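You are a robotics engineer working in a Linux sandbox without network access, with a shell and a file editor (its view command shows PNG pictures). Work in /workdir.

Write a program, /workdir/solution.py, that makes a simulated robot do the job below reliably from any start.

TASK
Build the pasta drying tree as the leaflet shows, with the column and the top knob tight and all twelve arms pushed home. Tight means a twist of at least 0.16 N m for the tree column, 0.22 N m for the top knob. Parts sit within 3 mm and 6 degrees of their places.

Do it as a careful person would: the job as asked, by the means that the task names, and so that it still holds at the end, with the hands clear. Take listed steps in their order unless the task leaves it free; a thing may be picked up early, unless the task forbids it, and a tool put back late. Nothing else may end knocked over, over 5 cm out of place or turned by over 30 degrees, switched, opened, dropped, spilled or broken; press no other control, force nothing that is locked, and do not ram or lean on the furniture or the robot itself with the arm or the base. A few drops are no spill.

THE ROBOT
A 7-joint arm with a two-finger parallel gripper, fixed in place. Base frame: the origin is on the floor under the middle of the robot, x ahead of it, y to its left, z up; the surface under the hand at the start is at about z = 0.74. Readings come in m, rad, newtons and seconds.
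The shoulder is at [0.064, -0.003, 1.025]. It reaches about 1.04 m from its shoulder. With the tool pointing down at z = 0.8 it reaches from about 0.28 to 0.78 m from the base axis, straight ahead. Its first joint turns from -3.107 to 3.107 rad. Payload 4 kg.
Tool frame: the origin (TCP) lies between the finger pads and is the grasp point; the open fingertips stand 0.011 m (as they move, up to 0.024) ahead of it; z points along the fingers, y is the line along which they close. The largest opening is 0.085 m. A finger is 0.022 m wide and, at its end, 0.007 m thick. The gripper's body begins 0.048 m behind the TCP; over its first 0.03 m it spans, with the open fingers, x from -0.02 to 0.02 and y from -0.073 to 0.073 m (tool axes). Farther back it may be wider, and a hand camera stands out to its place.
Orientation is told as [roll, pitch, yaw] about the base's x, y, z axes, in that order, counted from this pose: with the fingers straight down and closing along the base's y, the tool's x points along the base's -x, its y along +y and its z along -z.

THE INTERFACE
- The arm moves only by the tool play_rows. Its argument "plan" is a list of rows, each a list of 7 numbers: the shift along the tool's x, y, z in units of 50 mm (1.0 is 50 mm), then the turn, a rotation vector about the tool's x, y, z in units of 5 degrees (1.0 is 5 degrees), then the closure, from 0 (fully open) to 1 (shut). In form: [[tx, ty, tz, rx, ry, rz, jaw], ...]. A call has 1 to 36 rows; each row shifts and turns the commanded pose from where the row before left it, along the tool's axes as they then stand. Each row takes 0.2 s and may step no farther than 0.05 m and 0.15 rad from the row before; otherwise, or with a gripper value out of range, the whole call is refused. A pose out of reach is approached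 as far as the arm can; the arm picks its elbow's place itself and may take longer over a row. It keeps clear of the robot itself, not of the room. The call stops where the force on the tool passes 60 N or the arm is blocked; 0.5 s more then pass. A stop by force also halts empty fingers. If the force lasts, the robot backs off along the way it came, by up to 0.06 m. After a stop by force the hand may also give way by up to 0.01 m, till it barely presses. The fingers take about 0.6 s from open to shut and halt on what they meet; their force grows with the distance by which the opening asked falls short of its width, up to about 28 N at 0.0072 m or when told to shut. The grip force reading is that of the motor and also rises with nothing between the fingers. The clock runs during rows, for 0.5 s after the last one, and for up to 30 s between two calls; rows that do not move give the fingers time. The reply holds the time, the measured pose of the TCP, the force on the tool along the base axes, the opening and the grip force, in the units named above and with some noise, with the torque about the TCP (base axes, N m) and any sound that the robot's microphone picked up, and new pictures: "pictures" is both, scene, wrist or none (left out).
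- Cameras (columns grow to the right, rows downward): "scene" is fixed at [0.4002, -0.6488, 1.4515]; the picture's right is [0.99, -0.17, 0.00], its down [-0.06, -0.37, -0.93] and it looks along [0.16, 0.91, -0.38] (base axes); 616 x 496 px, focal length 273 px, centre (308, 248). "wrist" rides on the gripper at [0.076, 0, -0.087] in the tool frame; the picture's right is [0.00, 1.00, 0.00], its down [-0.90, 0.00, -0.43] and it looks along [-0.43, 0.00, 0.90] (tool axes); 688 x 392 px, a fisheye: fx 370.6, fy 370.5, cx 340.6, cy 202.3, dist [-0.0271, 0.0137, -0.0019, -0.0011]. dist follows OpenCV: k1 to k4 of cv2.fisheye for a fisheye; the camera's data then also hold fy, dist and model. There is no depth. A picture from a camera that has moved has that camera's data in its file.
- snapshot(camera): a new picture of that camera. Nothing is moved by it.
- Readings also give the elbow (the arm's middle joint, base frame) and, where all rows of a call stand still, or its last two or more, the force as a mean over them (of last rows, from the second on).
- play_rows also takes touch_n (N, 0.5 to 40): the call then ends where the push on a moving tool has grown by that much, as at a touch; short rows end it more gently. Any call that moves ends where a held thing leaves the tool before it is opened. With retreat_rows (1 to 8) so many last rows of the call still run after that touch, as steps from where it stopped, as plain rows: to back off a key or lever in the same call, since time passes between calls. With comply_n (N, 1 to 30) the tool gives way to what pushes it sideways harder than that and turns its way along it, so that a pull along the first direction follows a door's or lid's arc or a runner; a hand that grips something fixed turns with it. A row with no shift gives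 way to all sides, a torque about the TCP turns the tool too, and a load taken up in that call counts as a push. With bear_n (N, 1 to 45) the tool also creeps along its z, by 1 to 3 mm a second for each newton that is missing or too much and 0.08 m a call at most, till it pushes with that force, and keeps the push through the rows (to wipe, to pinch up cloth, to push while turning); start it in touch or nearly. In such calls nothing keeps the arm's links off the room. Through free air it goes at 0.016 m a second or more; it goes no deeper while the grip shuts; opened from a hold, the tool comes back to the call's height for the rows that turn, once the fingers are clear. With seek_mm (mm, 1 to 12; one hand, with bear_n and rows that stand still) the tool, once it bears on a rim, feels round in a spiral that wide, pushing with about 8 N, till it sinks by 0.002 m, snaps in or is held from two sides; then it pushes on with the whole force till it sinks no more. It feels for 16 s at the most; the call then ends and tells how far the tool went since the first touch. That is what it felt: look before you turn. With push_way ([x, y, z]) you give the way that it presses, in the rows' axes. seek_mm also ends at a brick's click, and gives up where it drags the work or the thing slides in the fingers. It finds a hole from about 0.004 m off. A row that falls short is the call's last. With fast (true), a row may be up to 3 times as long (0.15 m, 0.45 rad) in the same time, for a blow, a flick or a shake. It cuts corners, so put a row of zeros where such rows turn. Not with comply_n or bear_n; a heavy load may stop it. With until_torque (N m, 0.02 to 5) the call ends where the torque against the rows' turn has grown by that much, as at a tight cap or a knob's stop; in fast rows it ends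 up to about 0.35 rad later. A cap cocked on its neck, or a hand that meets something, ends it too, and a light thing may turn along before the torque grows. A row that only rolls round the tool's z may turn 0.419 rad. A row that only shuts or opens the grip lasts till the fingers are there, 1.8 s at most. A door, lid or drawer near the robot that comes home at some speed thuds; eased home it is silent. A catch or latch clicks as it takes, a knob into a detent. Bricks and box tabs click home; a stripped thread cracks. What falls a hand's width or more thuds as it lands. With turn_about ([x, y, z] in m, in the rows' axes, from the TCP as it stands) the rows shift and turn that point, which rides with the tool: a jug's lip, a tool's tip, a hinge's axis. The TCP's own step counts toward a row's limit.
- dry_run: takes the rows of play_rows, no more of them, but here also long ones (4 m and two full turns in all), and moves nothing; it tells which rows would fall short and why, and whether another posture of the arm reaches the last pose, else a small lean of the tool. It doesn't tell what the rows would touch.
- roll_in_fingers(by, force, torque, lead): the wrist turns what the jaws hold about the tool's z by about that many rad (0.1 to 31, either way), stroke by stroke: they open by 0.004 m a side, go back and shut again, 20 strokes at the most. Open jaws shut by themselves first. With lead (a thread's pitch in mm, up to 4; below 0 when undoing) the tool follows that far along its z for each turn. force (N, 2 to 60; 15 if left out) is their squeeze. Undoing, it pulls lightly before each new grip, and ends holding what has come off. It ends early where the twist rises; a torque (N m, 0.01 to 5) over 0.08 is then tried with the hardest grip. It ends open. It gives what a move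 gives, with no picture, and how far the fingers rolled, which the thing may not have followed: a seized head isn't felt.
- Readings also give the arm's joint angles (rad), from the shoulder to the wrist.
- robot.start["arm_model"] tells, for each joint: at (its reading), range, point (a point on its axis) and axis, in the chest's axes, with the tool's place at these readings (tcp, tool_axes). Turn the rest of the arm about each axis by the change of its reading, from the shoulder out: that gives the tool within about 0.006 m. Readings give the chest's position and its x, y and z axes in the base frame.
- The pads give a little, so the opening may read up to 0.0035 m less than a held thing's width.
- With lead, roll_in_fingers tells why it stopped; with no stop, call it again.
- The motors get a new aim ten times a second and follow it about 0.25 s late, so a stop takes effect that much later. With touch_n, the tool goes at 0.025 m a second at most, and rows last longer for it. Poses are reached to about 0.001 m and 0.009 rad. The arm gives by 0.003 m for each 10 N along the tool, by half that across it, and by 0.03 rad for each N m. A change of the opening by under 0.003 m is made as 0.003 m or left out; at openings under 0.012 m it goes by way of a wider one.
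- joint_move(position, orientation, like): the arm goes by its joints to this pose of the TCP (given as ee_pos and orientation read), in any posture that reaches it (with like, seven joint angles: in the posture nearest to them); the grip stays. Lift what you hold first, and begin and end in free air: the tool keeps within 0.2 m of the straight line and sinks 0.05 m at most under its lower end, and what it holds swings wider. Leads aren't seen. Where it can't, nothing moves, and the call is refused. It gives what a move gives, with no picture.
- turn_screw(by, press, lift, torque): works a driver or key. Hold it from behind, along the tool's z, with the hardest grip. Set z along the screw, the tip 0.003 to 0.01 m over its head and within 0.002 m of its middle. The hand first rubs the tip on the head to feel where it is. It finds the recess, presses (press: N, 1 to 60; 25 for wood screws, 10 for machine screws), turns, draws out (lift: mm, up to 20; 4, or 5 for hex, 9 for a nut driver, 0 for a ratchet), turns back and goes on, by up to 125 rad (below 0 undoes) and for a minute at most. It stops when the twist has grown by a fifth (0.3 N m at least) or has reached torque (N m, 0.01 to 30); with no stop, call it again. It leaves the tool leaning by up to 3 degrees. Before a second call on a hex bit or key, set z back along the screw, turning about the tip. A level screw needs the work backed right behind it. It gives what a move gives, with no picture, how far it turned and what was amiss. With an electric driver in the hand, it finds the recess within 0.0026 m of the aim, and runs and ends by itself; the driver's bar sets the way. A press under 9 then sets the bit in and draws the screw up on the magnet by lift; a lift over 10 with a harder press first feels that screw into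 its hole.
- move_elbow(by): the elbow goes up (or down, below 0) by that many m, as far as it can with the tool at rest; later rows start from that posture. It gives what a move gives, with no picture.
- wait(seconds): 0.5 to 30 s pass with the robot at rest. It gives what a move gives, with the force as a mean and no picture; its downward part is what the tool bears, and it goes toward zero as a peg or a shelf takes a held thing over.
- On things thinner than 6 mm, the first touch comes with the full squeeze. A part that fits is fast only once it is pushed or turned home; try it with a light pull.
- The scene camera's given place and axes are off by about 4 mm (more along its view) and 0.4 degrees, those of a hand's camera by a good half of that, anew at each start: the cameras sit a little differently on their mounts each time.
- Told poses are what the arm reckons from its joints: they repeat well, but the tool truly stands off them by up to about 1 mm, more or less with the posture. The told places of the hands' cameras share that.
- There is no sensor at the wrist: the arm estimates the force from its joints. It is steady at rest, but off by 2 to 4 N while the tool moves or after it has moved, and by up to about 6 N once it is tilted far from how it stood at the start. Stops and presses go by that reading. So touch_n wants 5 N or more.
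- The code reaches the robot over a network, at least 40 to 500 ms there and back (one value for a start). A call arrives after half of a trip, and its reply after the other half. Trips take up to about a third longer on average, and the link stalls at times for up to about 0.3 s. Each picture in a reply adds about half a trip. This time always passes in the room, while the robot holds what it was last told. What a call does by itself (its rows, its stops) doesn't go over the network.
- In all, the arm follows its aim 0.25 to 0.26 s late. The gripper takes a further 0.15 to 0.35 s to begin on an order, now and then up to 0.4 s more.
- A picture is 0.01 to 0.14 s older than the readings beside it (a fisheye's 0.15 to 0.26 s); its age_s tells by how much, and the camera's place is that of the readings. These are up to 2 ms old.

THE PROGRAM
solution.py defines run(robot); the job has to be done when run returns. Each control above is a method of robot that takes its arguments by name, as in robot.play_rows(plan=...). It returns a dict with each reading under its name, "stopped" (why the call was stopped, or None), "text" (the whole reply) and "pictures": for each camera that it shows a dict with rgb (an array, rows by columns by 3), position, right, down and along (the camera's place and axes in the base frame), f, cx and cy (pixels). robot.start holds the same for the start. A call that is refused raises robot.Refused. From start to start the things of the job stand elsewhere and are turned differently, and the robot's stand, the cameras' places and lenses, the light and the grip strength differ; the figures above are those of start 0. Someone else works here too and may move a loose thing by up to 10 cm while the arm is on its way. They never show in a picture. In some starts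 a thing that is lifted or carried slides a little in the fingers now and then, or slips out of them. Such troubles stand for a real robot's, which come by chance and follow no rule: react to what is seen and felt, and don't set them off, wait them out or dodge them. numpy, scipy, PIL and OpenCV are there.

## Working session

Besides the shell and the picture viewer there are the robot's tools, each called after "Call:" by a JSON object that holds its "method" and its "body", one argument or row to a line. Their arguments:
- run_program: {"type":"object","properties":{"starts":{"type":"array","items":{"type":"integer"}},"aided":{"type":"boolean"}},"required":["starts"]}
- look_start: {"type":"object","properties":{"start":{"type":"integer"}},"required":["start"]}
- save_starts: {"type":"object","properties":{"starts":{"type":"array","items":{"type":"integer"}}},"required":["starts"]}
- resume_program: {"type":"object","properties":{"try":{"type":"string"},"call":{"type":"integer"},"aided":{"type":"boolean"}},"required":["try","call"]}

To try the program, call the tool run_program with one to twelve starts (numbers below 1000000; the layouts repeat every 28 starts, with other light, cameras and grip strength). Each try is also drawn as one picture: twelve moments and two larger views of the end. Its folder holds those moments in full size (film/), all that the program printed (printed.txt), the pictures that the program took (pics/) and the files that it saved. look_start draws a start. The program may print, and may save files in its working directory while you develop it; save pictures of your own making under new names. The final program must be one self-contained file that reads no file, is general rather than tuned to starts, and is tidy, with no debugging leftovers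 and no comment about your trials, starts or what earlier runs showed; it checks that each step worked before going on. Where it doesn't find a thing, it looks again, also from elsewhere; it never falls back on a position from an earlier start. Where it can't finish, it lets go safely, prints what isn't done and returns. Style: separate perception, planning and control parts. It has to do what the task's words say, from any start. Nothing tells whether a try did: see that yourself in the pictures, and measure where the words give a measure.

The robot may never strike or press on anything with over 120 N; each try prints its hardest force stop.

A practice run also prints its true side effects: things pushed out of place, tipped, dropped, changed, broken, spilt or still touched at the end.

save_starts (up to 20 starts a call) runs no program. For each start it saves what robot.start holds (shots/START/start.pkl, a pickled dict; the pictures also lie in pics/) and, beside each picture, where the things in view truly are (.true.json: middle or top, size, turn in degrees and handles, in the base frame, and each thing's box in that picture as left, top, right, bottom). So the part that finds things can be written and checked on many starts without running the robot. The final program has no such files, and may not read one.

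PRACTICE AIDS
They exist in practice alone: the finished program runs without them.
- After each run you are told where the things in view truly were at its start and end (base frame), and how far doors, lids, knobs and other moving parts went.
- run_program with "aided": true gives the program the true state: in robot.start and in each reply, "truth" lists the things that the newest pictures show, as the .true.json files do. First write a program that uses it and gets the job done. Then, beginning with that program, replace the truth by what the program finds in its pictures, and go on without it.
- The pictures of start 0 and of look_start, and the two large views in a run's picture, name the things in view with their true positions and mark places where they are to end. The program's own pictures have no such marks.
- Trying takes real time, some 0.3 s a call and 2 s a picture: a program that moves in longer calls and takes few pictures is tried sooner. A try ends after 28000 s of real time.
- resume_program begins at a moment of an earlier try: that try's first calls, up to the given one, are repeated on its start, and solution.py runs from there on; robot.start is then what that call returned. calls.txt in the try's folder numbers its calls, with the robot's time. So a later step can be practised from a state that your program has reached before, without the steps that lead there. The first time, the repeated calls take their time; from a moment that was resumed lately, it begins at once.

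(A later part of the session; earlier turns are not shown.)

```bash
cd /workdir; cat src/40*.py
```

```text
# ======================================================================================
# Planning: kinematics, clearances, paths
# ======================================================================================

def finger_spheres(opening):
    """Rows of (x, y, z, radius) in the tool frame that fill the two finger pads."""
    tip, inner = fingertip_reach(opening), opening / 2
    one = [(x, inner + 0.0035, tip - s, 0.0035)
           for s in (0.0035, 0.010, 0.017, 0.024, 0.031) for x in (-0.0078, 0.0, 0.0078)]
    one += [(x, inner + 0.008, tip - s, 0.005) for s in (0.020, 0.030) for x in (-0.005, 0.005)]
    return np.array(one + [(x, -y, z, r) for x, y, z, r in one])


def body_spheres(opening):
    """The same for the finger links, the gripper's body, the cameras and the wrist."""
    tip, inner = fingertip_reach(opening), opening / 2
    one = [(x, inner + 0.008, tip - 0.045, 0.009) for x in (-0.011, 0.011)]
    one += [(x, inner + 0.023, tip - 0.051, 0.009) for x in (-0.006, 0.006)]
    one += [(0, 0.027, -0.066, 0.02), (0, 0.044 + inner / 4, -0.066, 0.02), (0.06, 0.025, -0.14, 0.025)]
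    middle = [(0, 0, -0.068, 0.02), (-0.044, 0, -0.088, 0.016), (-0.044, 0, -0.106, 0.016),
              (0.080, 0, -0.094, 0.024), (0.05, 0, -0.11, 0.014), (0, 0, -0.31, 0.055)]
    middle += [(0, 0, -z, 0.04) for z in (0.115, 0.145, 0.18, 0.22, 0.26)]
    return np.array(one + [(x, -y, z, r) for x, y, z, r in one] + middle)


def hand_spheres(opening):
    return np.vstack([finger_spheres(opening), body_spheres(opening)])


def carried(poses, spheres):
    return poses.p[..., None, :] + spheres[:, :3] @ np.swapaxes(poses.R, -1, -2)


def clearance(pts, radii, obstacles):
    """For each set of spheres the smallest gap to the obstacles; gaps over 5 cm are not told apart."""
    gap = np.full(len(pts), 0.05)
    centres = pts.mean(1)
    spans = (np.linalg.norm(pts - centres[:, None], axis=-1) + radii).max(1)
    for shape in obstacles:
        near = shape.distance(centres) - spans < gap
        if near.any():
            gap[near] = np.minimum(gap[near], (shape.distance(pts[near]) - radii).min(-1))
    return gap


class Kinematics:
    """The arm with its elbow up: a posture is joints 1, 2, 4, 5, 6 and 7."""

    LOW = np.array([-2.9, -0.6, 0.16, -2.4, 0.35, -2.95])
    HIGH = np.array([2.9, 1.7, 2.47, 2.4, 2.0, 2.95])
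    LINK_RADIUS, ELBOW_PLAY = 0.055, 0.04

    def __init__(self, start):
        model = start["arm_model"]
        point = np.array(model["point"])
        chest, axes = np.array(start["chest position"]), np.array(start["chest axes"])
        self.shoulder = chest + np.array([point[0, 0], point[0, 1], point[1, 2]]) @ axes
        self.upper = np.linalg.norm(point[3] - point[1])
        self.fore = np.linalg.norm(point[5] - point[3])
        self.hand = np.linalg.norm(np.array(model["tcp"]) - point[5])

    def inverse(self, poses):
        d = poses.p - self.hand * poses.R[..., 2] - self.shoulder
        out = np.hypot(d[..., 0], d[..., 1])
        bend = (out ** 2 + d[..., 2] ** 2 - self.upper ** 2 - self.fore ** 2) / (2 * self.upper * self.fore)
        q1, q4 = bearing(d), np.arccos(np.clip(bend, -1, 1))
        q2 = np.arctan2(out, d[..., 2]) - np.arctan2(self.fore * np.sin(q4), self.upper + self.fore * np.cos(q4))
        m = np.swapaxes(about(2, q1) @ about(1, q2 + q4), -1, -2) @ poses.R @ about(2, np.pi)
        q5 = -np.arctan2(m[..., 1, 2], m[..., 0, 2])
        q6 = np.arccos(np.clip(m[..., 2, 2], -1, 1))
        q7 = -np.arctan2(m[..., 2, 1], -m[..., 2, 0])
        return np.stack([q1, q2, q4, q5, q6, q7], -1)

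    def forward(self, q):
        """Elbow, wrist and tool pose."""
        upper = about(2, q[..., 0]) @ about(1, q[..., 1])
        fore = upper @ about(1, q[..., 2])
        R = fore @ about(2, -q[..., 3]) @ about(1, q[..., 4]) @ about(2, np.pi - q[..., 5])
        elbow = self.shoulder + self.upper * upper[..., 2]
        wrist = elbow + self.fore * fore[..., 2]
        return elbow, wrist, Pose(wrist + self.hand * R[..., 2], R)

    def margin(self, q):
        """How far the posture is from the nearest end of a joint's working range."""
        return np.minimum(q - self.LOW, self.HIGH - q).min(-1)

    def link_clearance(self, q, obstacles):
        elbow, wrist, _ = self.forward(q)
        fore, upper = np.arange(6) / 6, np.array([0.15, 0.3, 0.45])
        pts = [elbow + t * (wrist - elbow) for t in fore] + [elbow + t * (self.shoulder - elbow) for t in upper]
        return clearance(np.stack(pts, -2), self.LINK_RADIUS + self.ELBOW_PLAY * (1 - np.r_[fore, upper]), obstacles)

    def gaps(self, q, spheres, obstacles):
        """The least room between the arm with these spheres on its tool, the obstacles and itself."""
        elbow, _, poses = self.forward(q)
        pts, upper = carried(poses, spheres), (elbow - self.shoulder)[:, None]
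        along = np.clip(dot(pts - self.shoulder, upper) / self.upper ** 2, 0, 1)
        own = np.linalg.norm(pts - self.shoulder - along[..., None] * upper, axis=-1) - spheres[:, 3] - self.LINK_RADIUS
        return np.min([own.min(1), clearance(pts, spheres[:, 3], obstacles), self.link_clearance(q, obstacles)], 0)

    def bearing_of(self, point):
        return bearing(np.asarray(point) - self.shoulder)

    def range_of(self, point):
        return level_distance(point, self.shoulder)


class RoadMap:
    """Finds a path between two postures that is straight in joint space from corner to corner."""

    MARGINS = ((0.02, 0.2), (0.008, 0.04))      # the room wanted, and how fast it has to grow from the ends
    EFFORT = np.array([1.6, 1.6, 1.2, 1.0, 1.0, 1.0])
    MAX_CHECKS = 500

    def __init__(self, kinematics, q_from, q_to, spheres, obstacles):
        self.kin, self.spheres, self.obstacles = kinematics, spheres, obstacles
        self.nodes = np.array([q_from, q_to])
        self.end_gaps = self.kin.gaps(self.nodes, spheres, obstacles)
        self.end_places = carried(self.kin.forward(self.nodes)[2], spheres[::8])
        self.edges = {}

    def legs(self):
        """Dense stacks of tool poses from corner to corner, or None."""
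        chain = [0, 1]
        if not self.clear(0, 1, 0):
            self.nodes = np.vstack([self.nodes, self.candidates()])
            chain = self.search(0) or self.search(1)
        return chain and [self.kin.forward(self.between(a, b, 0.01))[2] for a, b in zip(chain, chain[1:])]

    def candidates(self):
        """Postures beside both ends, and ones above the direct way that are drawn in or upright."""
        ends, found = self.nodes[:2], []
        poses = self.kin.forward(ends)[2]
        for way, distance in itertools.product(itertools.product((-1, 0, 1), (-1, 0, 1), (-1, 0)), (0.04, 0.11)):
            for rise in (0, distance):
                found.append(self.postures(poses.shifted(distance * poses.R @ unit(way) + rise * UP), ends))
        line = np.linspace(*ends, 5)
        poses = self.kin.forward(line)[2]
        righting = turn_matrix(unit(np.cross(poses.axis, -UP)) * np.arccos(np.clip(-poses.axis[:, 2:], -1, 1)))
        for rise, inward, R in itertools.product(
                (0.03, 0.08, 0.15, 0.23, 0.32, 0.42), (0.0, 0.08, 0.17, 0.28, -0.08), (poses.R, righting @ poses.R)):
            found.append(self.postures(Pose(poses.p + rise * UP - inward * heading(line[:, 0]), R), line))
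        q = np.vstack(found)
        q = np.vstack([q, q + np.random.default_rng(0).normal(0, (0.25, 0.15, 0.15, 0.3, 0.3, 0.8), q.shape)])
        return q[self.kin.margin(q) >= 0]

    def postures(self, poses, like):
        q = self.kin.inverse(poses)
        q[:, 5] = np.clip(like[:, 5] + wrap(q[:, 5] - like[:, 5]), self.kin.LOW[5], self.kin.HIGH[5])
        return q

    def free(self, q):
        """For each of the margins, which of the postures keep it."""
        places = carried(self.kin.forward(q)[2], self.spheres[::8])
        travel = np.linalg.norm(places[:, None] - self.end_places, axis=-1).mean(-1)
        gaps = self.kin.gaps(q, self.spheres, self.obstacles)
        return [gaps >= np.minimum(room, (self.end_gaps - 0.001 + growth * travel).min(1))
                for room, growth in self.MARGINS]

    def between(self, a, b, step):
        one, other = self.nodes[[a, b]]
        return np.linspace(one, other, int(np.abs(other - one).max() / step) + 2)

    def clear(self, a, b, tier):
        edge = min(a, b), max(a, b)
        if edge not in self.edges:
            self.edges[edge] = [free.all() for free in self.free(self.between(a, b, 0.035))]
        return self.edges[edge][tier]

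    def search(self, tier):
        """Grows a tree of nodes from each end, short detours first, until the two meet."""
        cost = np.linalg.norm((self.nodes[:, None] - self.nodes) * self.EFFORT, axis=-1)
        free, trees = self.free(self.nodes)[tier], ({0: None}, {1: None})
        order = [node for node in np.argsort(cost[0] + cost[1]) if free[node] and node > 1]
        limit = len(self.edges) + self.MAX_CHECKS
        for node in [1] + order[:30] + order[::7] + order:
            for end, tree in enumerate(trees):
                if node not in tree:
                    near = sorted(tree, key=lambda other: cost[node, other])[:2] + [end]
                    tree.update(itertools.islice(((node, other) for other in near if self.clear(node, other, tier)), 1))
            if node in trees[0] and node in trees[1]:
                return self.shortened(self.branch(trees[0], node)[::-1] + self.branch(trees[1], node)[1:], tier)
            if len(self.edges) > limit:
                break
        return None

    @staticmethod
    def branch(tree, node):
        chain = [node]
        while tree[chain[-1]] is not None:
            chain.append(tree[chain[-1]])
        return chain

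    def shortened(self, chain, tier):
        kept = chain[:1]
        while kept[-1] != chain[-1]:
            kept.append(next(node for node in chain[::-1] if self.clear(kept[-1], node, tier)))
        return kept
```

```bash
cd /workdir; cat src/50*.py
```

```text
# ======================================================================================
# Planning: grasps
# ======================================================================================

def grasp(kind, lean, out, level, camera_high=False):
    """The tool's pose in a part's frame, with the wrist leaning from the part's z towards its x.

    The middle of the fingertips stands at x = out and z = level.
    """
    axes = tool_axes(0.0, lean) @ about(2, np.pi * camera_high)
    return holding(fingertip_reach(kind.grip_width) * UP, (out, 0, level), axes)


def arm_grasps():
    """Grasps across an arm; the best are near its middle and let the hand camera see its tip."""
    for tilt, level, bite, high in itertools.product(
            (-0.6, -0.45, -0.3, -0.2, -0.1, 0.0, 0.15, 0.3, 0.45, 0.6), (0.08, 0.095, 0.11, 0.125, 0.145),
            (0.0045, 0.009), (True, False)):
        pose = grasp(ARM, np.pi / 2 + tilt, PAD_WIDTH / 2 * abs(np.sin(tilt)) - bite, level, high)
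        to_tip = pose.inverse().p - CAMERA_PLACE
        blind = not 0 < np.arctan2(-to_tip[0], to_tip[2]) < CAMERA_REACH
        yield pose, 0.8 * abs(tilt + 0.2) + 4 * (level - 0.08) + 0.5 * blind + 0.1 * (not high) + 0.05 * (bite < 0.005)


def column_grasps():
    for lean, level in itertools.product((0.7, 0.85, 1.05, 1.3), (0.055, 0.07)):
        yield grasp(COLUMN, lean, -0.009, level), 0.3 * abs(lean - 0.85) + 3 * abs(level - 0.07)


def knob_grasps():
    for lean, high in itertools.product((0.0, 0.25, 0.5, 0.8, 1.1), (False, True)):
        level = KNOB_CENTRE - 0.012 * np.cos(lean) + 0.003 * np.sin(lean)
        yield grasp(KNOB, lean, -0.008 * np.sin(lean), level, high), 0.5 * lean + 0.05 * high


def ring_grasps(kind):
    """Grasps of a hub or spacer; leaning ones keep the gripper's body off the rod."""
    for lean, depth, high in itertools.product((0.0, 0.35, 0.65, 0.8, 0.95), (0.009, 0.004), (False, True)):
        pose = grasp(kind, lean, -depth * np.sin(lean), 0.004 + PAD_WIDTH / 2 * np.sin(lean), high)
        yield pose, 0.5 * abs(lean - 0.8) + 0.1 * (depth < 0.005) + 0.3 * high


@functools.cache
def grasp_choices(kind):
    """A stack of grasps for this kind of part, and how much each is disliked."""
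    makers = {ARM: arm_grasps, COLUMN: column_grasps, KNOB: knob_grasps}
    poses, costs = zip(*(makers[kind]() if kind in makers else ring_grasps(kind)))
    grasps, body = stack(poses), body_spheres(kind.grip_width)
    free = clearance(carried(grasps, body), body[:, 3], [Part(kind, upright(np.zeros(3)))]) > 0.002
    return grasps[free], np.array(costs)[free]


def open_width(kind):
    """The opening with which the fingers come up to a part."""
    return kind.grip_width + (0.014 if kind is ARM else 0.022)


def turned_frames(pose, rolls):
    """The pose turned about its z: all round if it stands, else by the rolls from x up."""
    if abs(pose.axis[2]) > 0.7:
        return pose @ spin(np.radians(np.arange(0, 360, 15)))
    return Pose(pose.p, axes_along(pose.axis)) @ spin(np.pi + np.array(rolls))


@dataclass
class Target:
    """A place for a part: its pose there, and the straight way in as the shift back out."""
    pose: Pose
    way_out: np.ndarray
    keyed: bool = False     # only quarter turns about its z are alike


@dataclass
class Pick:
    part: Part
    frame: Pose             # the part's pose, turned or reversed so that the grasp applies
    grasp: Pose
    score: float

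    @property
    def tool(self):
        return self.frame @ self.grasp

    def spun(self, turn):
        """The same pick with the part's frame turned about its z."""
        return replace(self, frame=self.frame @ spin(turn), grasp=spin(-turn) @ self.grasp)


@dataclass
class Held:
    """A part in the hand, with the tool's pose in its frame."""
    kind: Kind
    grasp: Pose

    def part(self, tool):
        return Part(self.kind, tool @ self.grasp.inverse())

    def spheres(self):
        return self.part(upright(np.zeros(3))).spheres()


class GraspPlanner:
    """Rates tool poses: an ease of 1 is comfortable, one of 0 or less is not possible."""

    BACK_OFF, LIFT, RETREAT, GOOD_PICK = 0.08, 0.06, 0.05, 1.3
    PICK_ROLLS = (0, -0.1, 0.1, -0.2, 0.2, -0.4, 0.4)
    PLACE_ROLLS = (0, -0.25, 0.25, -0.5, 0.5, -0.8, 0.8)

    def __init__(self, kinematics, scene):
        self.kin, self.scene = kinematics, scene

    def ease(self, stations, without=()):
        """The least ease over the stations, which are pairs of a stack of poses and an opening."""
        shape = stations[0][0].p.shape[:-1]
        flat = [Pose(poses.p.reshape(-1, 3), np.broadcast_to(poses.R, shape + (3, 3)).reshape(-1, 3, 3))
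                for poses, _ in stations]
        postures = [self.kin.inverse(poses) for poses in flat]
        ease = np.minimum(1, np.min([self.kin.margin(q) for q in postures], 0) / 0.25)
        ease[np.ptp([q[:, 5] for q in postures], axis=0) > np.pi] = -1
        grounds, uprights = self.scene.grounds(), self.scene.uprights(*without)
        for poses, q, (_, opening) in zip(flat, postures, stations):
            alive = np.flatnonzero(ease > 0)
            if len(alive):
                fingers = finger_spheres(opening)
                pts = carried(poses[alive], fingers)
                ease[alive] = np.min([
                    ease[alive],
                    (clearance(pts, fingers[:, 3], grounds) - 0.0005) / 0.001,
                    (clearance(pts, fingers[:, 3], uprights) - 0.001) / 0.005,
                    (self.kin.gaps(q[alive], body_spheres(opening), grounds + uprights) - 0.003) / 0.012], 0)
        return ease.reshape(shape)

    def pick_ease(self, part, poses):
        wide, shut = open_width(part.kind), part.kind.grip_width
        return self.ease([(poses, shut), (poses, wide), (poses.advanced(-0.03), wide),
                          (poses.advanced(-self.BACK_OFF), wide), (poses.shifted(self.LIFT * UP), shut)], [part])

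    def place_ease(self, kind, target, poses):
        wide, shut = open_width(kind), kind.grip_width
        ease = self.ease([(poses, wide), (poses.shifted(target.way_out), shut),
                          (poses.shifted(target.way_out / 2), shut), (poses.advanced(-self.RETREAT), wide)])
        spheres = Part(kind, target.pose.shifted(target.way_out)).spheres()
        room = clearance(spheres[None, :, :3], spheres[:, 3], self.scene.fixtures())[0]
        return np.minimum(ease, (room - 0.003) / 0.02)

    def placing_table(self, kind, targets, among=slice(None)):
        """For each grasp the ease of the best target; a keyed part may turn out to have any yaw."""
        grasps, best = grasp_choices(kind)[0][among], []
        for target in targets:
            ease = self.place_ease(kind, target, turned_frames(target.pose, self.PLACE_ROLLS)[None] @ grasps[:, None])
            best.append(ease.reshape(len(ease), 4, -1).max(1).min(1) if target.keyed else ease.max(1))
        return np.max(best, 0)

    @staticmethod
    def pick_frames(part, rolls):
        """All the poses of a loose part that are alike."""
        ends = [part.pose] + ([part.reversed()] if part.kind.reversible and not part.standing else [])
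        return stack([frame for end in ends for frame in turned_frames(end, rolls)])

    def best_pick(self, part, placing, posture):
        """The best pick of the part, given the ease of placing it with each grasp; or None."""
        grasps, costs = grasp_choices(part.kind)
        useful, frames = np.flatnonzero(placing > 0), self.pick_frames(part, self.PICK_ROLLS)
        if not len(useful):
            return None
        poses = frames[None] @ grasps[useful][:, None]
        ease, later, roll = self.pick_ease(part, poses), placing[useful, None], self.kin.inverse(poses)[..., 5]
        score = np.minimum(ease, later) + 0.3 * (ease + later) - costs[useful, None]
        score -= 0.01 * np.abs(roll - posture[5]) + 0.5 * np.abs(poses.R[..., 2, 1])
        g, f = np.unravel_index(np.argmax(np.where(ease > 0, score, -np.inf)), score.shape)
        return Pick(part, frames[f], grasps[useful[g]], float(score[g, f])) if ease[g, f] > 0 else None

    def cornered(self, part, posture):
        """Whether the part could not be picked up even if all other loose parts were gone."""
        alone = GraspPlanner(self.kin, replace(self.scene, loose=[]))
        return alone.best_pick(part, np.ones(len(grasp_choices(part.kind)[1])), posture) is None

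    def next_pick(self, kind, placing, posture):
        """The pick to do next: an easy one of a part that was seen well; the tree's surroundings first."""
        def appeal(part):
            from_tree = level_distance(part.middle, self.scene.base.middle)
            return 2 * min(self.scene.trust(part), 0.6) - 3 * min(from_tree, 0.36) - 3 * self.covered(part)

        best, best_merit = None, -np.inf
        for part in sorted(self.scene.of_kind(kind), key=appeal, reverse=True):
            if appeal(part) + self.GOOD_PICK <= best_merit:
                break
            pick = self.best_pick(part, placing, posture)
            if pick and (merit := appeal(part) + min(pick.score, self.GOOD_PICK)) > best_merit:
                best, best_merit = pick, merit
        return best

    def covered(self, part):
        """Whether another loose part lies across this one."""
        spheres = part.spheres()
        others = [other for other in self.scene.loose if other is not part and other.middle[2] > part.middle[2]]
        return clearance(spheres[None, :, :3] + 0.012 * UP, spheres[:, 3], others)[0] < -0.003

    def placings(self, held, targets, posture):
        """Pairs of a target and the pose in which the held part can be brought there, best first."""
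        options = []
        for target in targets:
            quarters = target.pose @ spin(np.arange(4) * np.pi / 2)
            frames = quarters if target.keyed else turned_frames(target.pose, self.PLACE_ROLLS)
            poses = frames @ held.grasp
            ease = self.place_ease(held.kind, target, poses)
            score = ease - 0.02 * np.abs(self.kin.inverse(poses)[:, 5] - posture[5]) - 0.6 * (1 + poses.axis[:, 2])
            options += [(score[i], target, frames[i]) for i in np.flatnonzero(ease > 0)]
        return [option[1:] for option in sorted(options, key=lambda option: -option[0])]

    def mounted_grip(self, part, grasps, costs, posture, turn=0.0):
        """The best frame and grasp for taking hold of a mounted part and turning it by this angle."""
        frames, holds = turned_frames(part.pose, self.PLACE_ROLLS)[None], grasps[:, None]
        stations = [((frames @ spin(angle) @ holds).advanced(back), open_width(part.kind))
                    for angle in {0.0, turn / 2, turn} for back in (0, -self.RETREAT)]
        ease, poses = self.ease(stations, [part]), frames @ holds
        score = ease - 0.03 * np.abs(self.kin.inverse(poses)[..., 5] - posture[5]) - np.array(costs)[:, None]
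        score -= 0.0 if part.standing else 0.5 * np.abs(self.PLACE_ROLLS)
        hold, frame = np.unravel_index(np.argmax(np.where(ease > 0, score, -np.inf)), ease.shape)
        if ease[hold, frame] <= 0:
            raise NoWay(f"there is no room to take hold of the {part.kind.name}")
        return frames[0, frame], grasps[hold]

    def free_places(self, kind, near):
        """Targets a little above the bare table for putting a part aside, the nearest to a point first."""
        table, half = self.scene.table, ARM.length / 2 if kind is ARM else 0.0
        grid = np.meshgrid(*(np.arange(0.06 - h, h - 0.05, 0.03) for h in table.half[:2]), [0.012])
        spots = table.pose.world(np.stack(grid, -1).reshape(-1, 3))
        spots = spots[np.abs(self.kin.range_of(spots) - 0.5) < 0.2]
        tree = Part(BASE, self.scene.base.pose)
        obstacles, options = self.scene.uprights() + self.scene.racks + [self.scene.near_edge()], []
        for way in heading(np.arange(8 if kind is ARM else 1) * np.pi / 4):
            pts = spots[:, None] + np.outer(np.linspace(-half, half, 7), way)
            room = np.minimum(clearance(pts, kind.radius, obstacles), tree.distance(pts).min(1) - 0.1)
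            for spot, gap in zip(spots[room > 0.015], room[room > 0.015]):
                foot = at_height(spot - half * way, TABLE_Z + SET_DOWN_GAP)
                pose = Pose(foot + ARM.radius * UP, axes_along(way)) if kind is ARM else upright(foot)
                options.append((level_distance(spot, near) - 12 * gap, Target(pose, self.LIFT * UP)))
        options.sort(key=lambda option: option[0])
        return [target for _, target in options[:30:3] + options[30::max(1, len(options) // 20)]]

    def best_viewpoints(self, poses, costs, spheres, posture):
        """Those of the poses at which there is room for the hand with these spheres, best first."""
        q = self.kin.inverse(poses)
        gaps = self.kin.gaps(q, spheres, self.scene.obstacles())
        ease = np.minimum(self.kin.margin(q) / 0.15, (gaps - 0.012) / 0.02)
        order = np.argsort(costs - np.minimum(ease, 1) + 0.03 * np.abs(q[:, 5] - posture[5]))
        return [poses[i] for i in order if ease[i] > 0]

    def first_hub_yaw(self):
        """The yaw of the bottom hub at which the hardest of the twelve arms is easiest to fit."""
        costs = grasp_choices(ARM)[1]
        among = np.flatnonzero(costs < 1.3)[::2]

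        def quality(hole):
            ease = self.placing_table(ARM, [hole_target(hole)], among)
            return np.max(np.where(ease > 0, ease - costs[among], -3))

        def merit(yaw):
            seats = [upright(self.scene.on_axis(stack_height(i)), yaw + i * HUB_STAGGER) for i in range(3)]
            qualities = [quality(hole) for seat in seats for hole in hole_poses(seat)]
            return min(qualities) + np.mean(qualities)

        return max(np.radians(np.arange(0, 90, 10)), key=merit)


class ShovePlanner:
    """Plans how the shut fingers push a part over the ground, out of a corner or into reach."""

    RUN_UP, LIFT, VEER = 0.007, 0.05, 0.5

    def __init__(self, planner, part):
        self.planner, self.part = planner, part
        self.obstacles = planner.scene.obstacles(part)[1:] + [planner.scene.near_edge()]
        nudges = self.grid(0.006, 0.001)
        self.nudge = nudges[np.argmax(np.minimum(self.room(nudges), 0) - 0.2 * np.linalg.norm(nudges, axis=1))]

    @staticmethod
    def grid(reach, step):
        marks = np.arange(-reach, reach + step / 2, step)
        return np.array(list(itertools.product(marks, marks, [0.0])))

    def room(self, shifts):
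        spheres = self.part.spheres()
        return clearance(spheres[:, :3] + shifts[:, None] + 0.002 * UP, spheres[:, 3], self.obstacles)

    def passable(self, shifts):
        """Whether the part gets no deeper into anything on these ways; nudge takes it out of what it leans on."""
        least = np.min([self.room(self.nudge + share * shifts) for share in np.linspace(0.1, 1, 10)], 0)
        return least > min(self.room(self.nudge[None])[0], 0) - 0.001

    def goals(self):
        """The shifts after which the part would be easy to pick up."""
        grasps, costs = grasp_choices(self.part.kind)
        frames = self.planner.pick_frames(self.part, (0.0,))[::3 if self.part.standing else 1]
        tools = frames[None] @ grasps[np.argsort(costs)[:45:2], None]
        shifts = self.grid(0.16, 0.02)
        shifts = shifts[self.passable(shifts)]
        ease = self.planner.pick_ease(self.part, Pose(tools.p + shifts[:, None, None], tools.R))
        return shifts[ease.max((1, 2)) > 0.6]

    def pushes(self):
        """Triples of a point on the part, the way into it there, and the shift; friction lets an end veer."""
        part, kind = self.part, self.part.kind
        for eighth in range(0, 8, 1 if part.standing else 2):
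            way = heading(bearing(part.pose.R[:, 0 if part.standing else 2]) + eighth * np.pi / 4)
            on_end = not part.standing and eighth % 4 == 0
            point = part.middle - (kind.length / 2 * part.pose.axis * (1 - eighth / 2) if on_end else kind.radius * way)
            for veer, length in itertools.product((0, -self.VEER, self.VEER) if on_end else (0,), (0.025, 0.05, 0.09)):
                yield point, way, length * heading(bearing(way) + veer)

    def touching(self, point, way):
        """Tool poses in which the shut fingertips touch the part at this point and do not lean over it."""
        part, fingers, side, poses = self.part, finger_spheres(0.0), np.cross(UP, way), []
        ground = part.pose.p[2] if part.standing else max(TABLE_Z, point[2] - part.kind.radius)
        for lean, eighth, quarter in itertools.product((0.0, 0.25, 0.5, 0.8, 1.1), range(2, 7), range(4)):
            R = tool_axes(bearing(way) + eighth * np.pi / 4, lean) @ about(2, quarter * np.pi / 2)
            pts = fingers[:, :3] @ R.T
            tip = pts[pts[:, 2] < pts[:, 2].min() + 0.006]
            place = at_height(point - ((tip @ way).max() + 0.0035) * way, ground + 0.006 - tip[:, 2].min())
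            left, right = (tip @ side).max() + 0.001, (tip @ side).min() - 0.001
            poses += [Pose(place - aside * side, R) for aside in ((left + right) / 2, left, right)]
        return stack(poses)

    def path(self):
        """The tool's poses from above the start of the push to above its end."""
        goals = self.goals()

        def to_go(shift):
            return np.linalg.norm(goals - shift, axis=1).min(initial=1.0)

        pushes = [push for push in self.pushes() if to_go(push[2]) < to_go(0.0) and self.passable(push[2][None])[0]]
        for point, way, shift in sorted(pushes, key=lambda push: to_go(push[2]) + 0.1 * np.linalg.norm(push[2])):
            steps = np.cumsum([self.LIFT * UP - self.RUN_UP * way, -self.LIFT * UP, (self.RUN_UP + 0.003) * way,
                               shift / 2, shift / 2, -0.004 * way, self.LIFT * UP], axis=0)
            poses = self.touching(point, way)
            ease = self.planner.ease([(poses.shifted(self.nudge + step), 0.0) for step in steps], [self.part])
            merit = ease - 0.3 * (1 + poses.axis[:, 2]) - 0.3 * (np.arange(len(ease)) % 3 > 0)
            if ease.max() > 0:
                return [poses[np.argmax(np.where(ease > 0, merit, -np.inf))].shifted(step) for step in steps]
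        raise Lost(f"the {self.part.kind.name} lies where it can neither be picked up nor pushed away")


def hole_target(hole):
    return Target(hole, 0.03 * hole.axis)


def aimed_at(point, side, slant, distance, down, across=0.0):
    """The tool pose whose camera sees the point from this side, so far off the vertical and from so far.

    The line of sight lies by the angles down and across off the tool's z.
    """
    ray = about(1, -down) @ about(0, -across) @ UP
    lean = np.arccos(min(np.cos(slant) / np.cos(across), 0.9999)) - down
    return holding(CAMERA_PLACE + distance * ray, point, tool_axes(side - bearing(-tool_axes(0.0, lean) @ ray), lean))


def search_offsets(first, second, count):
    """Shifts by whole multiples of two steps, from the middle outwards."""
    cells = sorted(itertools.product(range(-3, 4), repeat=2), key=lambda cell: (np.hypot(cell[0], 1.2 * cell[1]), cell))
    return [a * first + b * second for a, b in cells[:count]]
```

```bash
cd /workdir; cat src/60*.py src/70*.py
```

```text
# ======================================================================================
# Control: rows for the arm and the fingers
# ======================================================================================

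class Arm:
    """Turns poses and paths into rows, and keeps the latest readings and what is in the hand."""

    SHIFT_UNIT, TURN_UNIT, MAX_ROWS = 0.05, np.radians(5), 36

    def __init__(self, robot):
        self.robot = robot
        self.kin = Kinematics(robot.start)
        self.closure, self.held = 0.0, None
        self.read(robot.start)
        self.aim = self.pose

    def read(self, reply):
        self.reply = reply
        self.pose = Pose(np.array(reply["ee_pos"]),
                         Rotation.from_euler("xyz", reply["orientation"]).as_matrix() @ TOOL_DOWN)
        self.opening = reply["width"]
        self.force = np.array(reply.get("mean force", reply["force"]))

    def call(self, control, **arguments):
        try:
            self.read(getattr(self.robot, control)(**arguments))
        except self.robot.Refused as refusal:
            raise Trouble(f"the robot refused {control}: {refusal}") from refusal
        return self.reply["stopped"]

    def posture(self):
        """The elbow-up posture for the present pose, on the winding that the wrist really has."""
        q = self.kin.inverse(self.pose)
        roll = self.reply["joint angles"][6]
        q[5] = roll + wrap(q[5] - roll)
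        return q

    def load(self):
        return self.held.part(self.pose)

    def spheres(self, opening=None):
        """Spheres round the hand, opened to this width if that is wider, and round what it holds."""
        hand = hand_spheres(max(self.opening, opening or 0.0))
        return np.vstack([hand, self.held.spheres()]) if self.held else hand

    def grips(self, kind):
        """Whether the fingers are as far apart as a part of this kind is wide."""
        return abs(self.opening - kind.grip_width + 0.001) < 0.004

    def play(self, poses, **options):
        """Steps the commanded pose through the poses; returns why it stopped early, or None."""
        poses = self.line(self.aim, poses[0], 0.049, 0.148) + poses[1:]
        for first in range(0, len(poses), self.MAX_ROWS):
            aims = [self.aim, *poses[first:first + self.MAX_ROWS]]
            rows = [np.r_[one.local(other.p) / self.SHIFT_UNIT, turn_vector(one.R.T @ other.R) / self.TURN_UNIT,
                          self.closure].tolist() for one, other in itertools.pairwise(aims)]
            stop = self.call("play_rows", plan=rows, **options)
            shift, turn = aims[-1].gap(self.pose)
            stop = stop or (FELL_SHORT if shift > 0.015 or turn > 0.05 else None)
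            self.aim = self.pose if stop else aims[-1]
            if self.held and (self.opening < 0.004 or "left the tool" in (stop or "")):
                kind, self.held = self.held.kind, None
                raise Lost(f"the {kind.name} has left the fingers")
            if stop:
                return stop
        return None

    def line(self, start, goal, step=0.04, turn=0.13):
        """Poses along the straight line, at most one step apart."""
        shift, angle = start.gap(goal)
        count = int(max(1, np.ceil(shift / step), np.ceil(angle / turn)))
        return [start.towards(goal, (i + 1) / count) for i in range(count)]

    def push(self, goal, step=0.003, **options):
        """Goes straight towards a goal at which something may be in the way."""
        return self.play(self.line(self.aim, goal, step) + [goal], **options)

    def move(self, goal, step=0.02):
        """Goes straight to a goal through free air."""
        if stop := self.play(self.line(self.aim, goal, step) + [goal]):
            raise Trouble(f"a straight move was stopped: {stop}")
        self.settle()

    def settle(self):
        """In free air, takes the measured pose as a hint of where the commanded one really is."""
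        self.aim = self.aim.towards(self.pose, 0.6)

    def travel(self, goal, obstacles, opening=None):
        """Goes to the goal round the obstacles; empty fingers take on the opening on the way."""
        q_goal = self.kin.inverse(goal)
        if self.kin.margin(q_goal) < -0.06:
            raise NoWay("a pose is out of reach")
        spheres = self.spheres(None if self.held else opening)
        for _ in range(3):
            self.keep_elbow_up()
            legs = RoadMap(self.kin, self.posture(), q_goal, spheres, obstacles).legs()
            if legs is None:
                raise NoWay("there is no clear path to a pose")
            if opening is not None and not self.held:
                self.closure = self.closure_for(opening)
            stop = self.follow(self.paced(legs, goal), obstacles)
            if stop not in (None, FELL_SHORT):
                raise Trouble(f"the arm was stopped on its way: {stop}")
            if self.pose.gap(goal)[0] < 0.008 and stop is None:
                return
        raise NoWay("the arm fell short of a pose")

    def follow(self, poses, obstacles):
        """Plays a path; where the arm's links pass near something, in short stretches with the elbow kept up."""
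        postures = self.kin.inverse(stack(poses))
        tight = self.kin.link_clearance(postures, obstacles).min() < 0.045
        for stretch in np.array_split(np.arange(len(poses)), -(-len(poses) // 7) if tight else 1):
            if stop := self.play([poses[i] for i in stretch]):
                return stop
            self.settle()
            self.keep_elbow_up(self.kin.ELBOW_PLAY if tight else 0.08)
        return None

    def paced(self, legs, goal):
        """Row poses along dense legs, with a rest at each corner."""
        poses = []
        for leg in legs:
            shifts = np.linalg.norm(np.diff(leg.p, axis=0), axis=1) / 0.04
            turns = np.linalg.norm(turn_vector(leg.R[1:] @ np.swapaxes(leg.R[:-1], 1, 2)), axis=1) / 0.13
            effort = np.r_[0, np.cumsum(np.maximum(shifts, turns))]
            for mark in np.linspace(0, effort[-1], int(np.ceil(effort[-1])) + 1)[1:]:
                index = np.interp(mark, effort, np.arange(len(effort)))
                low = min(int(index), len(effort) - 2)
                pose = leg[low].towards(leg[low + 1], index - low)
                poses += self.line(poses[-1] if poses else self.aim, pose, 0.049, 0.148)
            poses += poses[-1:]
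        return poses[:-1] + self.line(poses[-1] if poses else self.aim, goal) + [goal]

    def keep_elbow_up(self, slack=0.08):
        """Paths are planned for the elbow at its highest, but it drifts aside as the arm moves."""
        if np.linalg.norm(self.kin.forward(self.posture())[0] - self.reply["elbow"]) > slack:
            self.call("move_elbow", by=0.3)
            self.settle()

    @staticmethod
    def closure_for(opening):
        return float(np.clip(1 - opening / MAX_OPENING, 0, 1))

    def grip(self, opening):
        self.closure = self.closure_for(opening)
        self.play([self.aim])

    def roll(self, angle, pitch):
        """Rolls what is between the fingers clockwise down a thread; returns how far, and whether it stopped."""
        stop = self.call("roll_in_fingers", by=angle, force=20, torque=0.1, lead=1000 * pitch)
        self.aim, self.closure = self.pose, self.closure_for(self.opening)
        return self.reply["fingers rolled"], bool(stop)

    def picture(self):
        """A picture of the hand camera, taken once the arm is at rest."""
        self.play([self.aim], pictures="wrist")
        return self.reply["pictures"]["wrist"]


# ======================================================================================
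# Control: looking
# ======================================================================================

class Eyes:
    """Takes the hand camera to where it is needed and keeps the scene up to date."""

    SWEEP_STEP, SWEEP_HEIGHT, SAFE_HEIGHT = np.radians(17), 1.175, 1.04
    SWEEPS = ((0.52, 0.0, 0.0), (0.44, 0.5, 0.35), (0.56, 0.25, -0.3), (0.38, 0.75, 0.0))
    HOLE_CONTRAST, TREE_MOVED, TREE_TURNED = 0.17, 0.0025, np.radians(3)

    def __init__(self, arm, scene, planner):
        self.arm, self.kin, self.scene, self.planner = arm, arm.kin, scene, planner
        self.camera, self.latest = HandCamera(), None
        self.bearings, self.sweeps = [], 0

    def look(self):
        """A view from where the hand is, without what the held part hides."""
        picture = self.arm.picture()
        if self.camera.table_tint is None:
            self.camera.learn_tint([picture])
        self.latest = View(self.camera, picture, self.arm.opening)
        return self.latest.without([self.arm.load()] if self.arm.held else [])

    def look_from(self, poses, costs, opening=None):
        """A view from the best of the poses that can be reached."""
        spheres = self.arm.spheres(None if self.arm.held else opening)
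        poses = self.planner.best_viewpoints(stack(poses), np.array(costs), spheres, self.arm.posture())
        for pose in poses[:2] + poses[3:40:8]:
            with contextlib.suppress(NoWay):
                self.arm.travel(pose, self.scene.obstacles(), opening)
                return self.look()
        raise NoWay("there is no room to look from")

    def look_at(self, point, side, slant, distance, spread=np.pi, aims=((0.35, 0.0),)):
        """A view of the point, as nearly as there is room from this side, at this slant and from so far."""
        options = list(itertools.product(
            np.arange(-spread, spread + 0.01, np.pi / 12), (0, -0.15, 0.15, -0.35), (0, 0.04, 0.09, 0.16), aims))
        poses = [aimed_at(point, side + a, slant + b, distance + c, *aim) for a, b, c, aim in options]
        return self.look_from(poses, [abs(a) + 1.5 * abs(b) + 5 * c for a, b, c, _ in options])

    def look_down_on(self, point, turn, distance):
        """A view from straight above, with the camera on this side as seen from the robot."""
        options = list(itertools.product(np.radians(np.arange(-150, 151, 15)), (0.3, 0.15, 0.45), (0, 0.05, 0.12, 0.2)))
        poses = [aimed_at(point, self.kin.bearing_of(point) + a, 0.0, distance + c, b) for a, b, c in options]
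        return self.look_from(poses, [abs(a - turn) + abs(b - 0.3) + 8 * c for a, b, c in options], MAX_OPENING)

    def look_across(self, part):
        """Two views of a part on the table, one from either side of it."""
        across = bearing(part.pose.axis) + np.pi / 2
        self.arm.grip(MAX_OPENING / 2)
        return [self.look_at(part.middle, across + turn, 0.4, 0.22, aims=((0.3, 0.0), (0.3, 0.4), (0.3, -0.4)))
                for turn in (0, np.pi)]

    # ---- the table

    def station(self, at, distance, twist, height):
        return holding(CAMERA_PLACE, at_height(self.kin.shoulder + distance * heading(at), height),
                       tool_axes(at - np.pi / 2 + twist))

    def first_sweep(self):
        """Views along an arc over the table: to the left, then to the right, as far as the table goes."""
        arm, views, self.bearings = self.arm, [], []
        arm.move(Pose(at_height(arm.pose.p, max(arm.pose.p[2], self.SAFE_HEIGHT + 0.06)), arm.pose.R))
        first, (distance, _, twist) = self.kin.bearing_of(arm.pose.p), self.SWEEPS[0]
        for steps, ahead in ((range(8), (0.45, 2.0)), (range(-1, -8, -1), (-1.0, 0.08))):
            for at in first + self.SWEEP_STEP * np.array(steps):
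                arm.travel(self.station(at, distance, twist, self.SWEEP_HEIGHT), [Wall(self.SAFE_HEIGHT * UP, UP)])
                views.append(self.look())
                self.bearings.append(at)
                seen = wrap(self.kin.bearing_of(table_points(views[-1:], self.kin.shoulder)) - at)
                if np.sum((seen > ahead[0]) & (seen < ahead[1])) < 200:
                    break
        self.camera.learn_tint([view.picture for view in views])
        return [View(self.camera, view.picture, MAX_OPENING) for view in views]

    def sweep(self):
        """Views along the arc again, each time from somewhere else."""
        self.sweeps += 1
        distance, phase, twist = self.SWEEPS[self.sweeps % len(self.SWEEPS)]
        height = max([self.SWEEP_HEIGHT] + [part.reversed().p[2] + 0.14 for part in self.scene.mounted])
        bearings, views = np.sort(self.bearings) + (phase - 0.5) * self.SWEEP_STEP, []
        options = list(itertools.product((0, 0.06), (0, 0.05)))
        for at in bearings[::1 if self.kin.bearing_of(self.arm.pose.p) < bearings.mean() else -1]:
            with contextlib.suppress(NoWay):
                poses = [self.station(at, distance - less, twist, height + rise) for less, rise in options]
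                views.append(self.look_from(poses, [8 * (less + rise) for less, rise in options], MAX_OPENING))
        if not views:
            raise Trouble("there is no way to look over the table")
        return views

    def survey(self):
        """Finds the table and all that is on it, and the camera's mounting error."""
        scene, views = self.scene, self.first_sweep()
        scene.table = find_table(views, scene.shoulder)
        scene.leaflet = find_leaflet(views, scene.table)
        scene.racks = find_racks([view.without(scene.screens()) for view in views], scene.table)
        finder = Finder(views, scene)
        bases = finder.standing(BASE)
        if not (bases and finder.standing(COLUMN)):
            views += self.sweep()
        self.calibrate(bases[:1] + finder.standing(HUB)[:3], views)
        self.take_stock(views)
        views += [self.look_down_on(scene.base.middle, turn, distance)
                  for turn, distance in ((-2.2, 0.33), (-1.6, 0.22), (0.0, 0.22), (1.6, 0.22), (2.2, 0.33))]
        self.calibrate([scene.base] + scene.of_kind(HUB) + scene.of_kind(SPACER), views)
        self.take_stock(views)

    def calibrate(self, parts, views):
        fit = OutlineFit(parts, [sliding(0.01)] * len(parts), views, calibrate=True)
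        fit.run(0.012)
        fit.run(0.004)

    def take_stock(self, views):
        """Finds the racks, the base, the tree on it and the parts that are still loose."""
        scene = self.scene
        scene.racks = find_racks([view.without(scene.screens()) for view in views], scene.table) or scene.racks
        bases = Finder(views, replace(scene, mounted=[])).standing(BASE, 0.35 if scene.mounted else 0.6)
        if not scene.mounted:
            if not bases:
                raise Lost("the base was not found")
            scene.base = bases[0]
        else:
            if bases and level_distance(bases[0].middle, scene.base.middle) > 0.004:
                scene.move_tree(bases[0].middle - scene.base.middle)
            self.check_tree()
            if not all(arm.support for arm in scene.built(ARM)):
                self.inspect_arms()
        finder, scene.loose = Finder(views, scene), []
        for kind, count in KIT.items():
            if left := count - len(scene.built(kind)) - bool(self.arm.held and self.arm.held.kind is kind):
                scene.loose += sorted(finder.all_of(kind, left), key=scene.trust, reverse=True)[:left]
        trace("stock", ' '.join(f"{part.kind.name[0]}{part.support:.2f}" + ('' if part.plumb or part.kind is ARM else f'{part.middle.round(3)}{part.pose.axis.round(2)}') for part in scene.loose))

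    # ---- single parts

    def refit(self, part, views):
        """A better estimate of a loose part, which takes its place in the scene."""
        views = [view.without([thing for thing in self.scene.mounted if thing.middle[2] > part.middle[2]])
                 for view in views]
        if part.plumb:
            shift = sighted(part, views, 0.5)
            better = None if shift is None else replace(part, pose=part.pose.shifted(shift))
        else:
            better = seen_lying(part, views)
        if better is None or better.support < 0.4:
            self.scene.misses.append(part.middle)
            raise Lost(f"the {part.kind.name} is no longer where it was seen")
        trace("refit", part.kind.name, better.support, (better.middle - part.middle) * 1e3, better.middle)
        self.scene.loose[self.scene.loose.index(part)] = better
        return better

    def hole_turn(self, hub, views):
        """The turn that brings the hub's x onto one of its holes, or None if they are not seen."""
        turn, contrast = hole_yaw(hub, views)
        trace("   yaw", np.degrees(turn), contrast, np.degrees(bearing(hub.pose.R[:, 0]) + turn) % 90)
        return turn if contrast > self.HOLE_CONTRAST else None

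    def check_held(self):
        """Takes the pose of the part in the hand from the latest view."""
        arm, expected = self.arm, self.arm.load()
        found = seen_in_hand(expected, arm.pose, self.latest)
        trace("held", found.kind.name, support(expected, [self.latest]), found.support, "foot",
              expected.pose.local(found.pose.p) @ expected.pose.R.T @ arm.pose.R * 1e3, "tip",
              np.degrees(turn_vector(found.pose.R @ expected.pose.R.T) @ arm.pose.R[:, 1]), arm.opening * 1e3)
        if found.support > 0.33:
            arm.held = Held(found.kind, found.pose.inverse() @ arm.pose)
        astray = np.linalg.norm(expected.pose.local([found.pose.p, found.middle])[:, :2], axis=1).max()
        if not arm.grips(found.kind) or found.kind is ARM and (found.support <= 0.33 or astray > 0.006):
            raise BadGrip(f"the {found.kind.name} has shifted in the fingers")

    # ---- the tree

    def past_arms(self, view):
        """The view without the arms that may hide a part of the trunk."""
        towards = unit(at_height(view.pose.p - self.scene.base.pose.p, 0))
        return view.without([arm for arm in self.scene.built(ARM) if arm.pose.axis @ towards > -0.35])

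    def track(self, part, view):
        """Shifts the tree to where the view shows this part of it; returns how far, infinite if it is not seen."""
        shift = sighted(part, [self.past_arms(view)], 0.45, 0.7)
        if shift is None:
            return np.inf
        self.scene.move_tree(shift)
        return np.linalg.norm(shift)

    def trunk(self):
        """What is known to stand on the axis of the tree, as one part."""
        parts = [part for part in self.scene.built(COLUMN, HUB, SPACER) if part.support]
        return stacked(parts) if parts else self.scene.base

    def check_tree(self):
        """Looks from two sides for where the tree stands, for its last part and for the holes of its hubs.

        Returns whether the holes of all hubs were seen.
        """
        scene, hubs, last = self.scene, self.scene.built(HUB), self.scene.built(COLUMN, HUB, SPACER, KNOB)[-1]
        point = scene.on_axis(min(last.pose.p[2], stack_height(1)) + 0.014 + 0.04 * (last.kind is COLUMN))
        views = [self.look_at(point, bearing(self.arm.pose.world(CAMERA_PLACE) - point), 1.0, 0.21)]
        views.append(self.look_at(point, bearing(views[0].pose.p - point) - np.copysign(1.3, self.arm.posture()[5]),
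                                  1.0, 0.21))
        views = [self.past_arms(view) for view in views]
        shift = sighted(self.trunk(), views, 0.5)
        if shift is None:
            raise Lost("the tree is no longer where it was seen")
        scene.move_tree(shift)
        trace("tree", shift * 1e3, scene.base.pose.p)
        if not last.support:
            last.support = float(sighted(last, views, 0.33) is not None)
            scene.mounted = [part for part in scene.mounted if part is not last or last.support]
        turns = {hub: turn for hub in scene.built(HUB) if (turn := self.hole_turn(hub, views)) is not None}
        self.turn_hubs(turns)
        return len(turns) == len(hubs)

    def turn_hubs(self, turns):
        """Takes over measured turns of hubs; hubs that the knob locks can only turn with the whole tree."""
        common = np.median(list(turns.values())) if turns and self.scene.built(KNOB) else 0.0
        common *= abs(common) > self.TREE_TURNED
        self.scene.move_tree(turn=common)
        for hub, turn in turns.items():
            hub.pose = hub.pose @ spin(turn - common)

    def confirm(self, part):
        """Checks that a part that was put on the axis of the tree is there."""
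        if not part.support:
            view = self.look()
            part.support = float(sighted(part, [view], 0.4) is not None)
            if not part.support or self.track(self.trunk(), view) > self.TREE_MOVED:
                self.check_tree()
        if not part.support:
            raise Lost(f"the {part.kind.name} is not on the tree")

    def sight_post(self, post):
        """Looks past the held part at the base or the rod below; returns whether the hand had to go elsewhere."""
        view = self.look()
        self.check_held()
        moved = self.track(post, view.without(self.scene.built(HUB, SPACER)))
        if post.kind is BASE and moved == np.inf:
            raise Lost("the base is no longer where it was seen")
        if post.kind is BASE or moved <= self.TREE_MOVED:
            return False
        self.check_tree()
        return True

    def measure_hole(self, hub, way):
        """Looks past the held arm at the hole that faces this way; returns its pose as it is seen."""
        aims = list(itertools.product((0.55, 0.35), (-0.3, 0.3)))
        self.look_at(hub.middle + HUB.radius * way, bearing(way), 0.92, 0.22, np.pi / 4, aims)
        self.check_held()
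        view = self.past_arms(self.latest.without([self.arm.load()]))
        if self.track(self.trunk(), view) > self.TREE_MOVED:
            self.check_tree()
        offset = hole_offset(hub, max(hole_poses(hub.pose), key=lambda hole: hole.axis @ way).axis, view)
        if offset is None:
            self.check_tree()
        turn, rise = offset or (0.0, 0.0)
        self.turn_hubs({hub: turn})
        return max(self.scene.free_holes(hub), key=lambda hole: hole.axis @ way).shifted(rise * UP)

    def hanging_in(self, hole, views):
        """The arm that the views show in this hole, or None."""
        core = self.scene.built(HUB, SPACER, KNOB)
        arm = seen_in_hole(hole, [view.without(core) for view in views])
        trace("   hanging", arm.support, self.scene.protrusion(arm) * 1e3, np.degrees(np.arcsin(-arm.pose.axis[2])),
              np.degrees(wrap(bearing(arm.pose.axis) - bearing(hole.axis))))
        return arm if arm.support > 0.3 else None

    def inspect_arms(self):
        """Looks down on all four sides of the tree and takes the arms as they are seen in their holes."""
        scene, hubs = self.scene, self.scene.built(HUB)
        views = [self.look_down_on(hole.advanced(0.11).p, wrap(self.arm.posture()[5]), 0.27)
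                 for hole in hole_poses(hubs[1].pose)]
        shift = sighted(self.trunk(), [self.past_arms(view.without(scene.built(KNOB))) for view in views], 0.4)
        if shift is not None:
            scene.move_tree(shift)
        arms = [self.hanging_in(hole, views) for hub in hubs for hole in hole_poses(hub.pose)]
        scene.mounted = scene.built(COLUMN, HUB, SPACER, KNOB) + [arm for arm in arms if arm]
```

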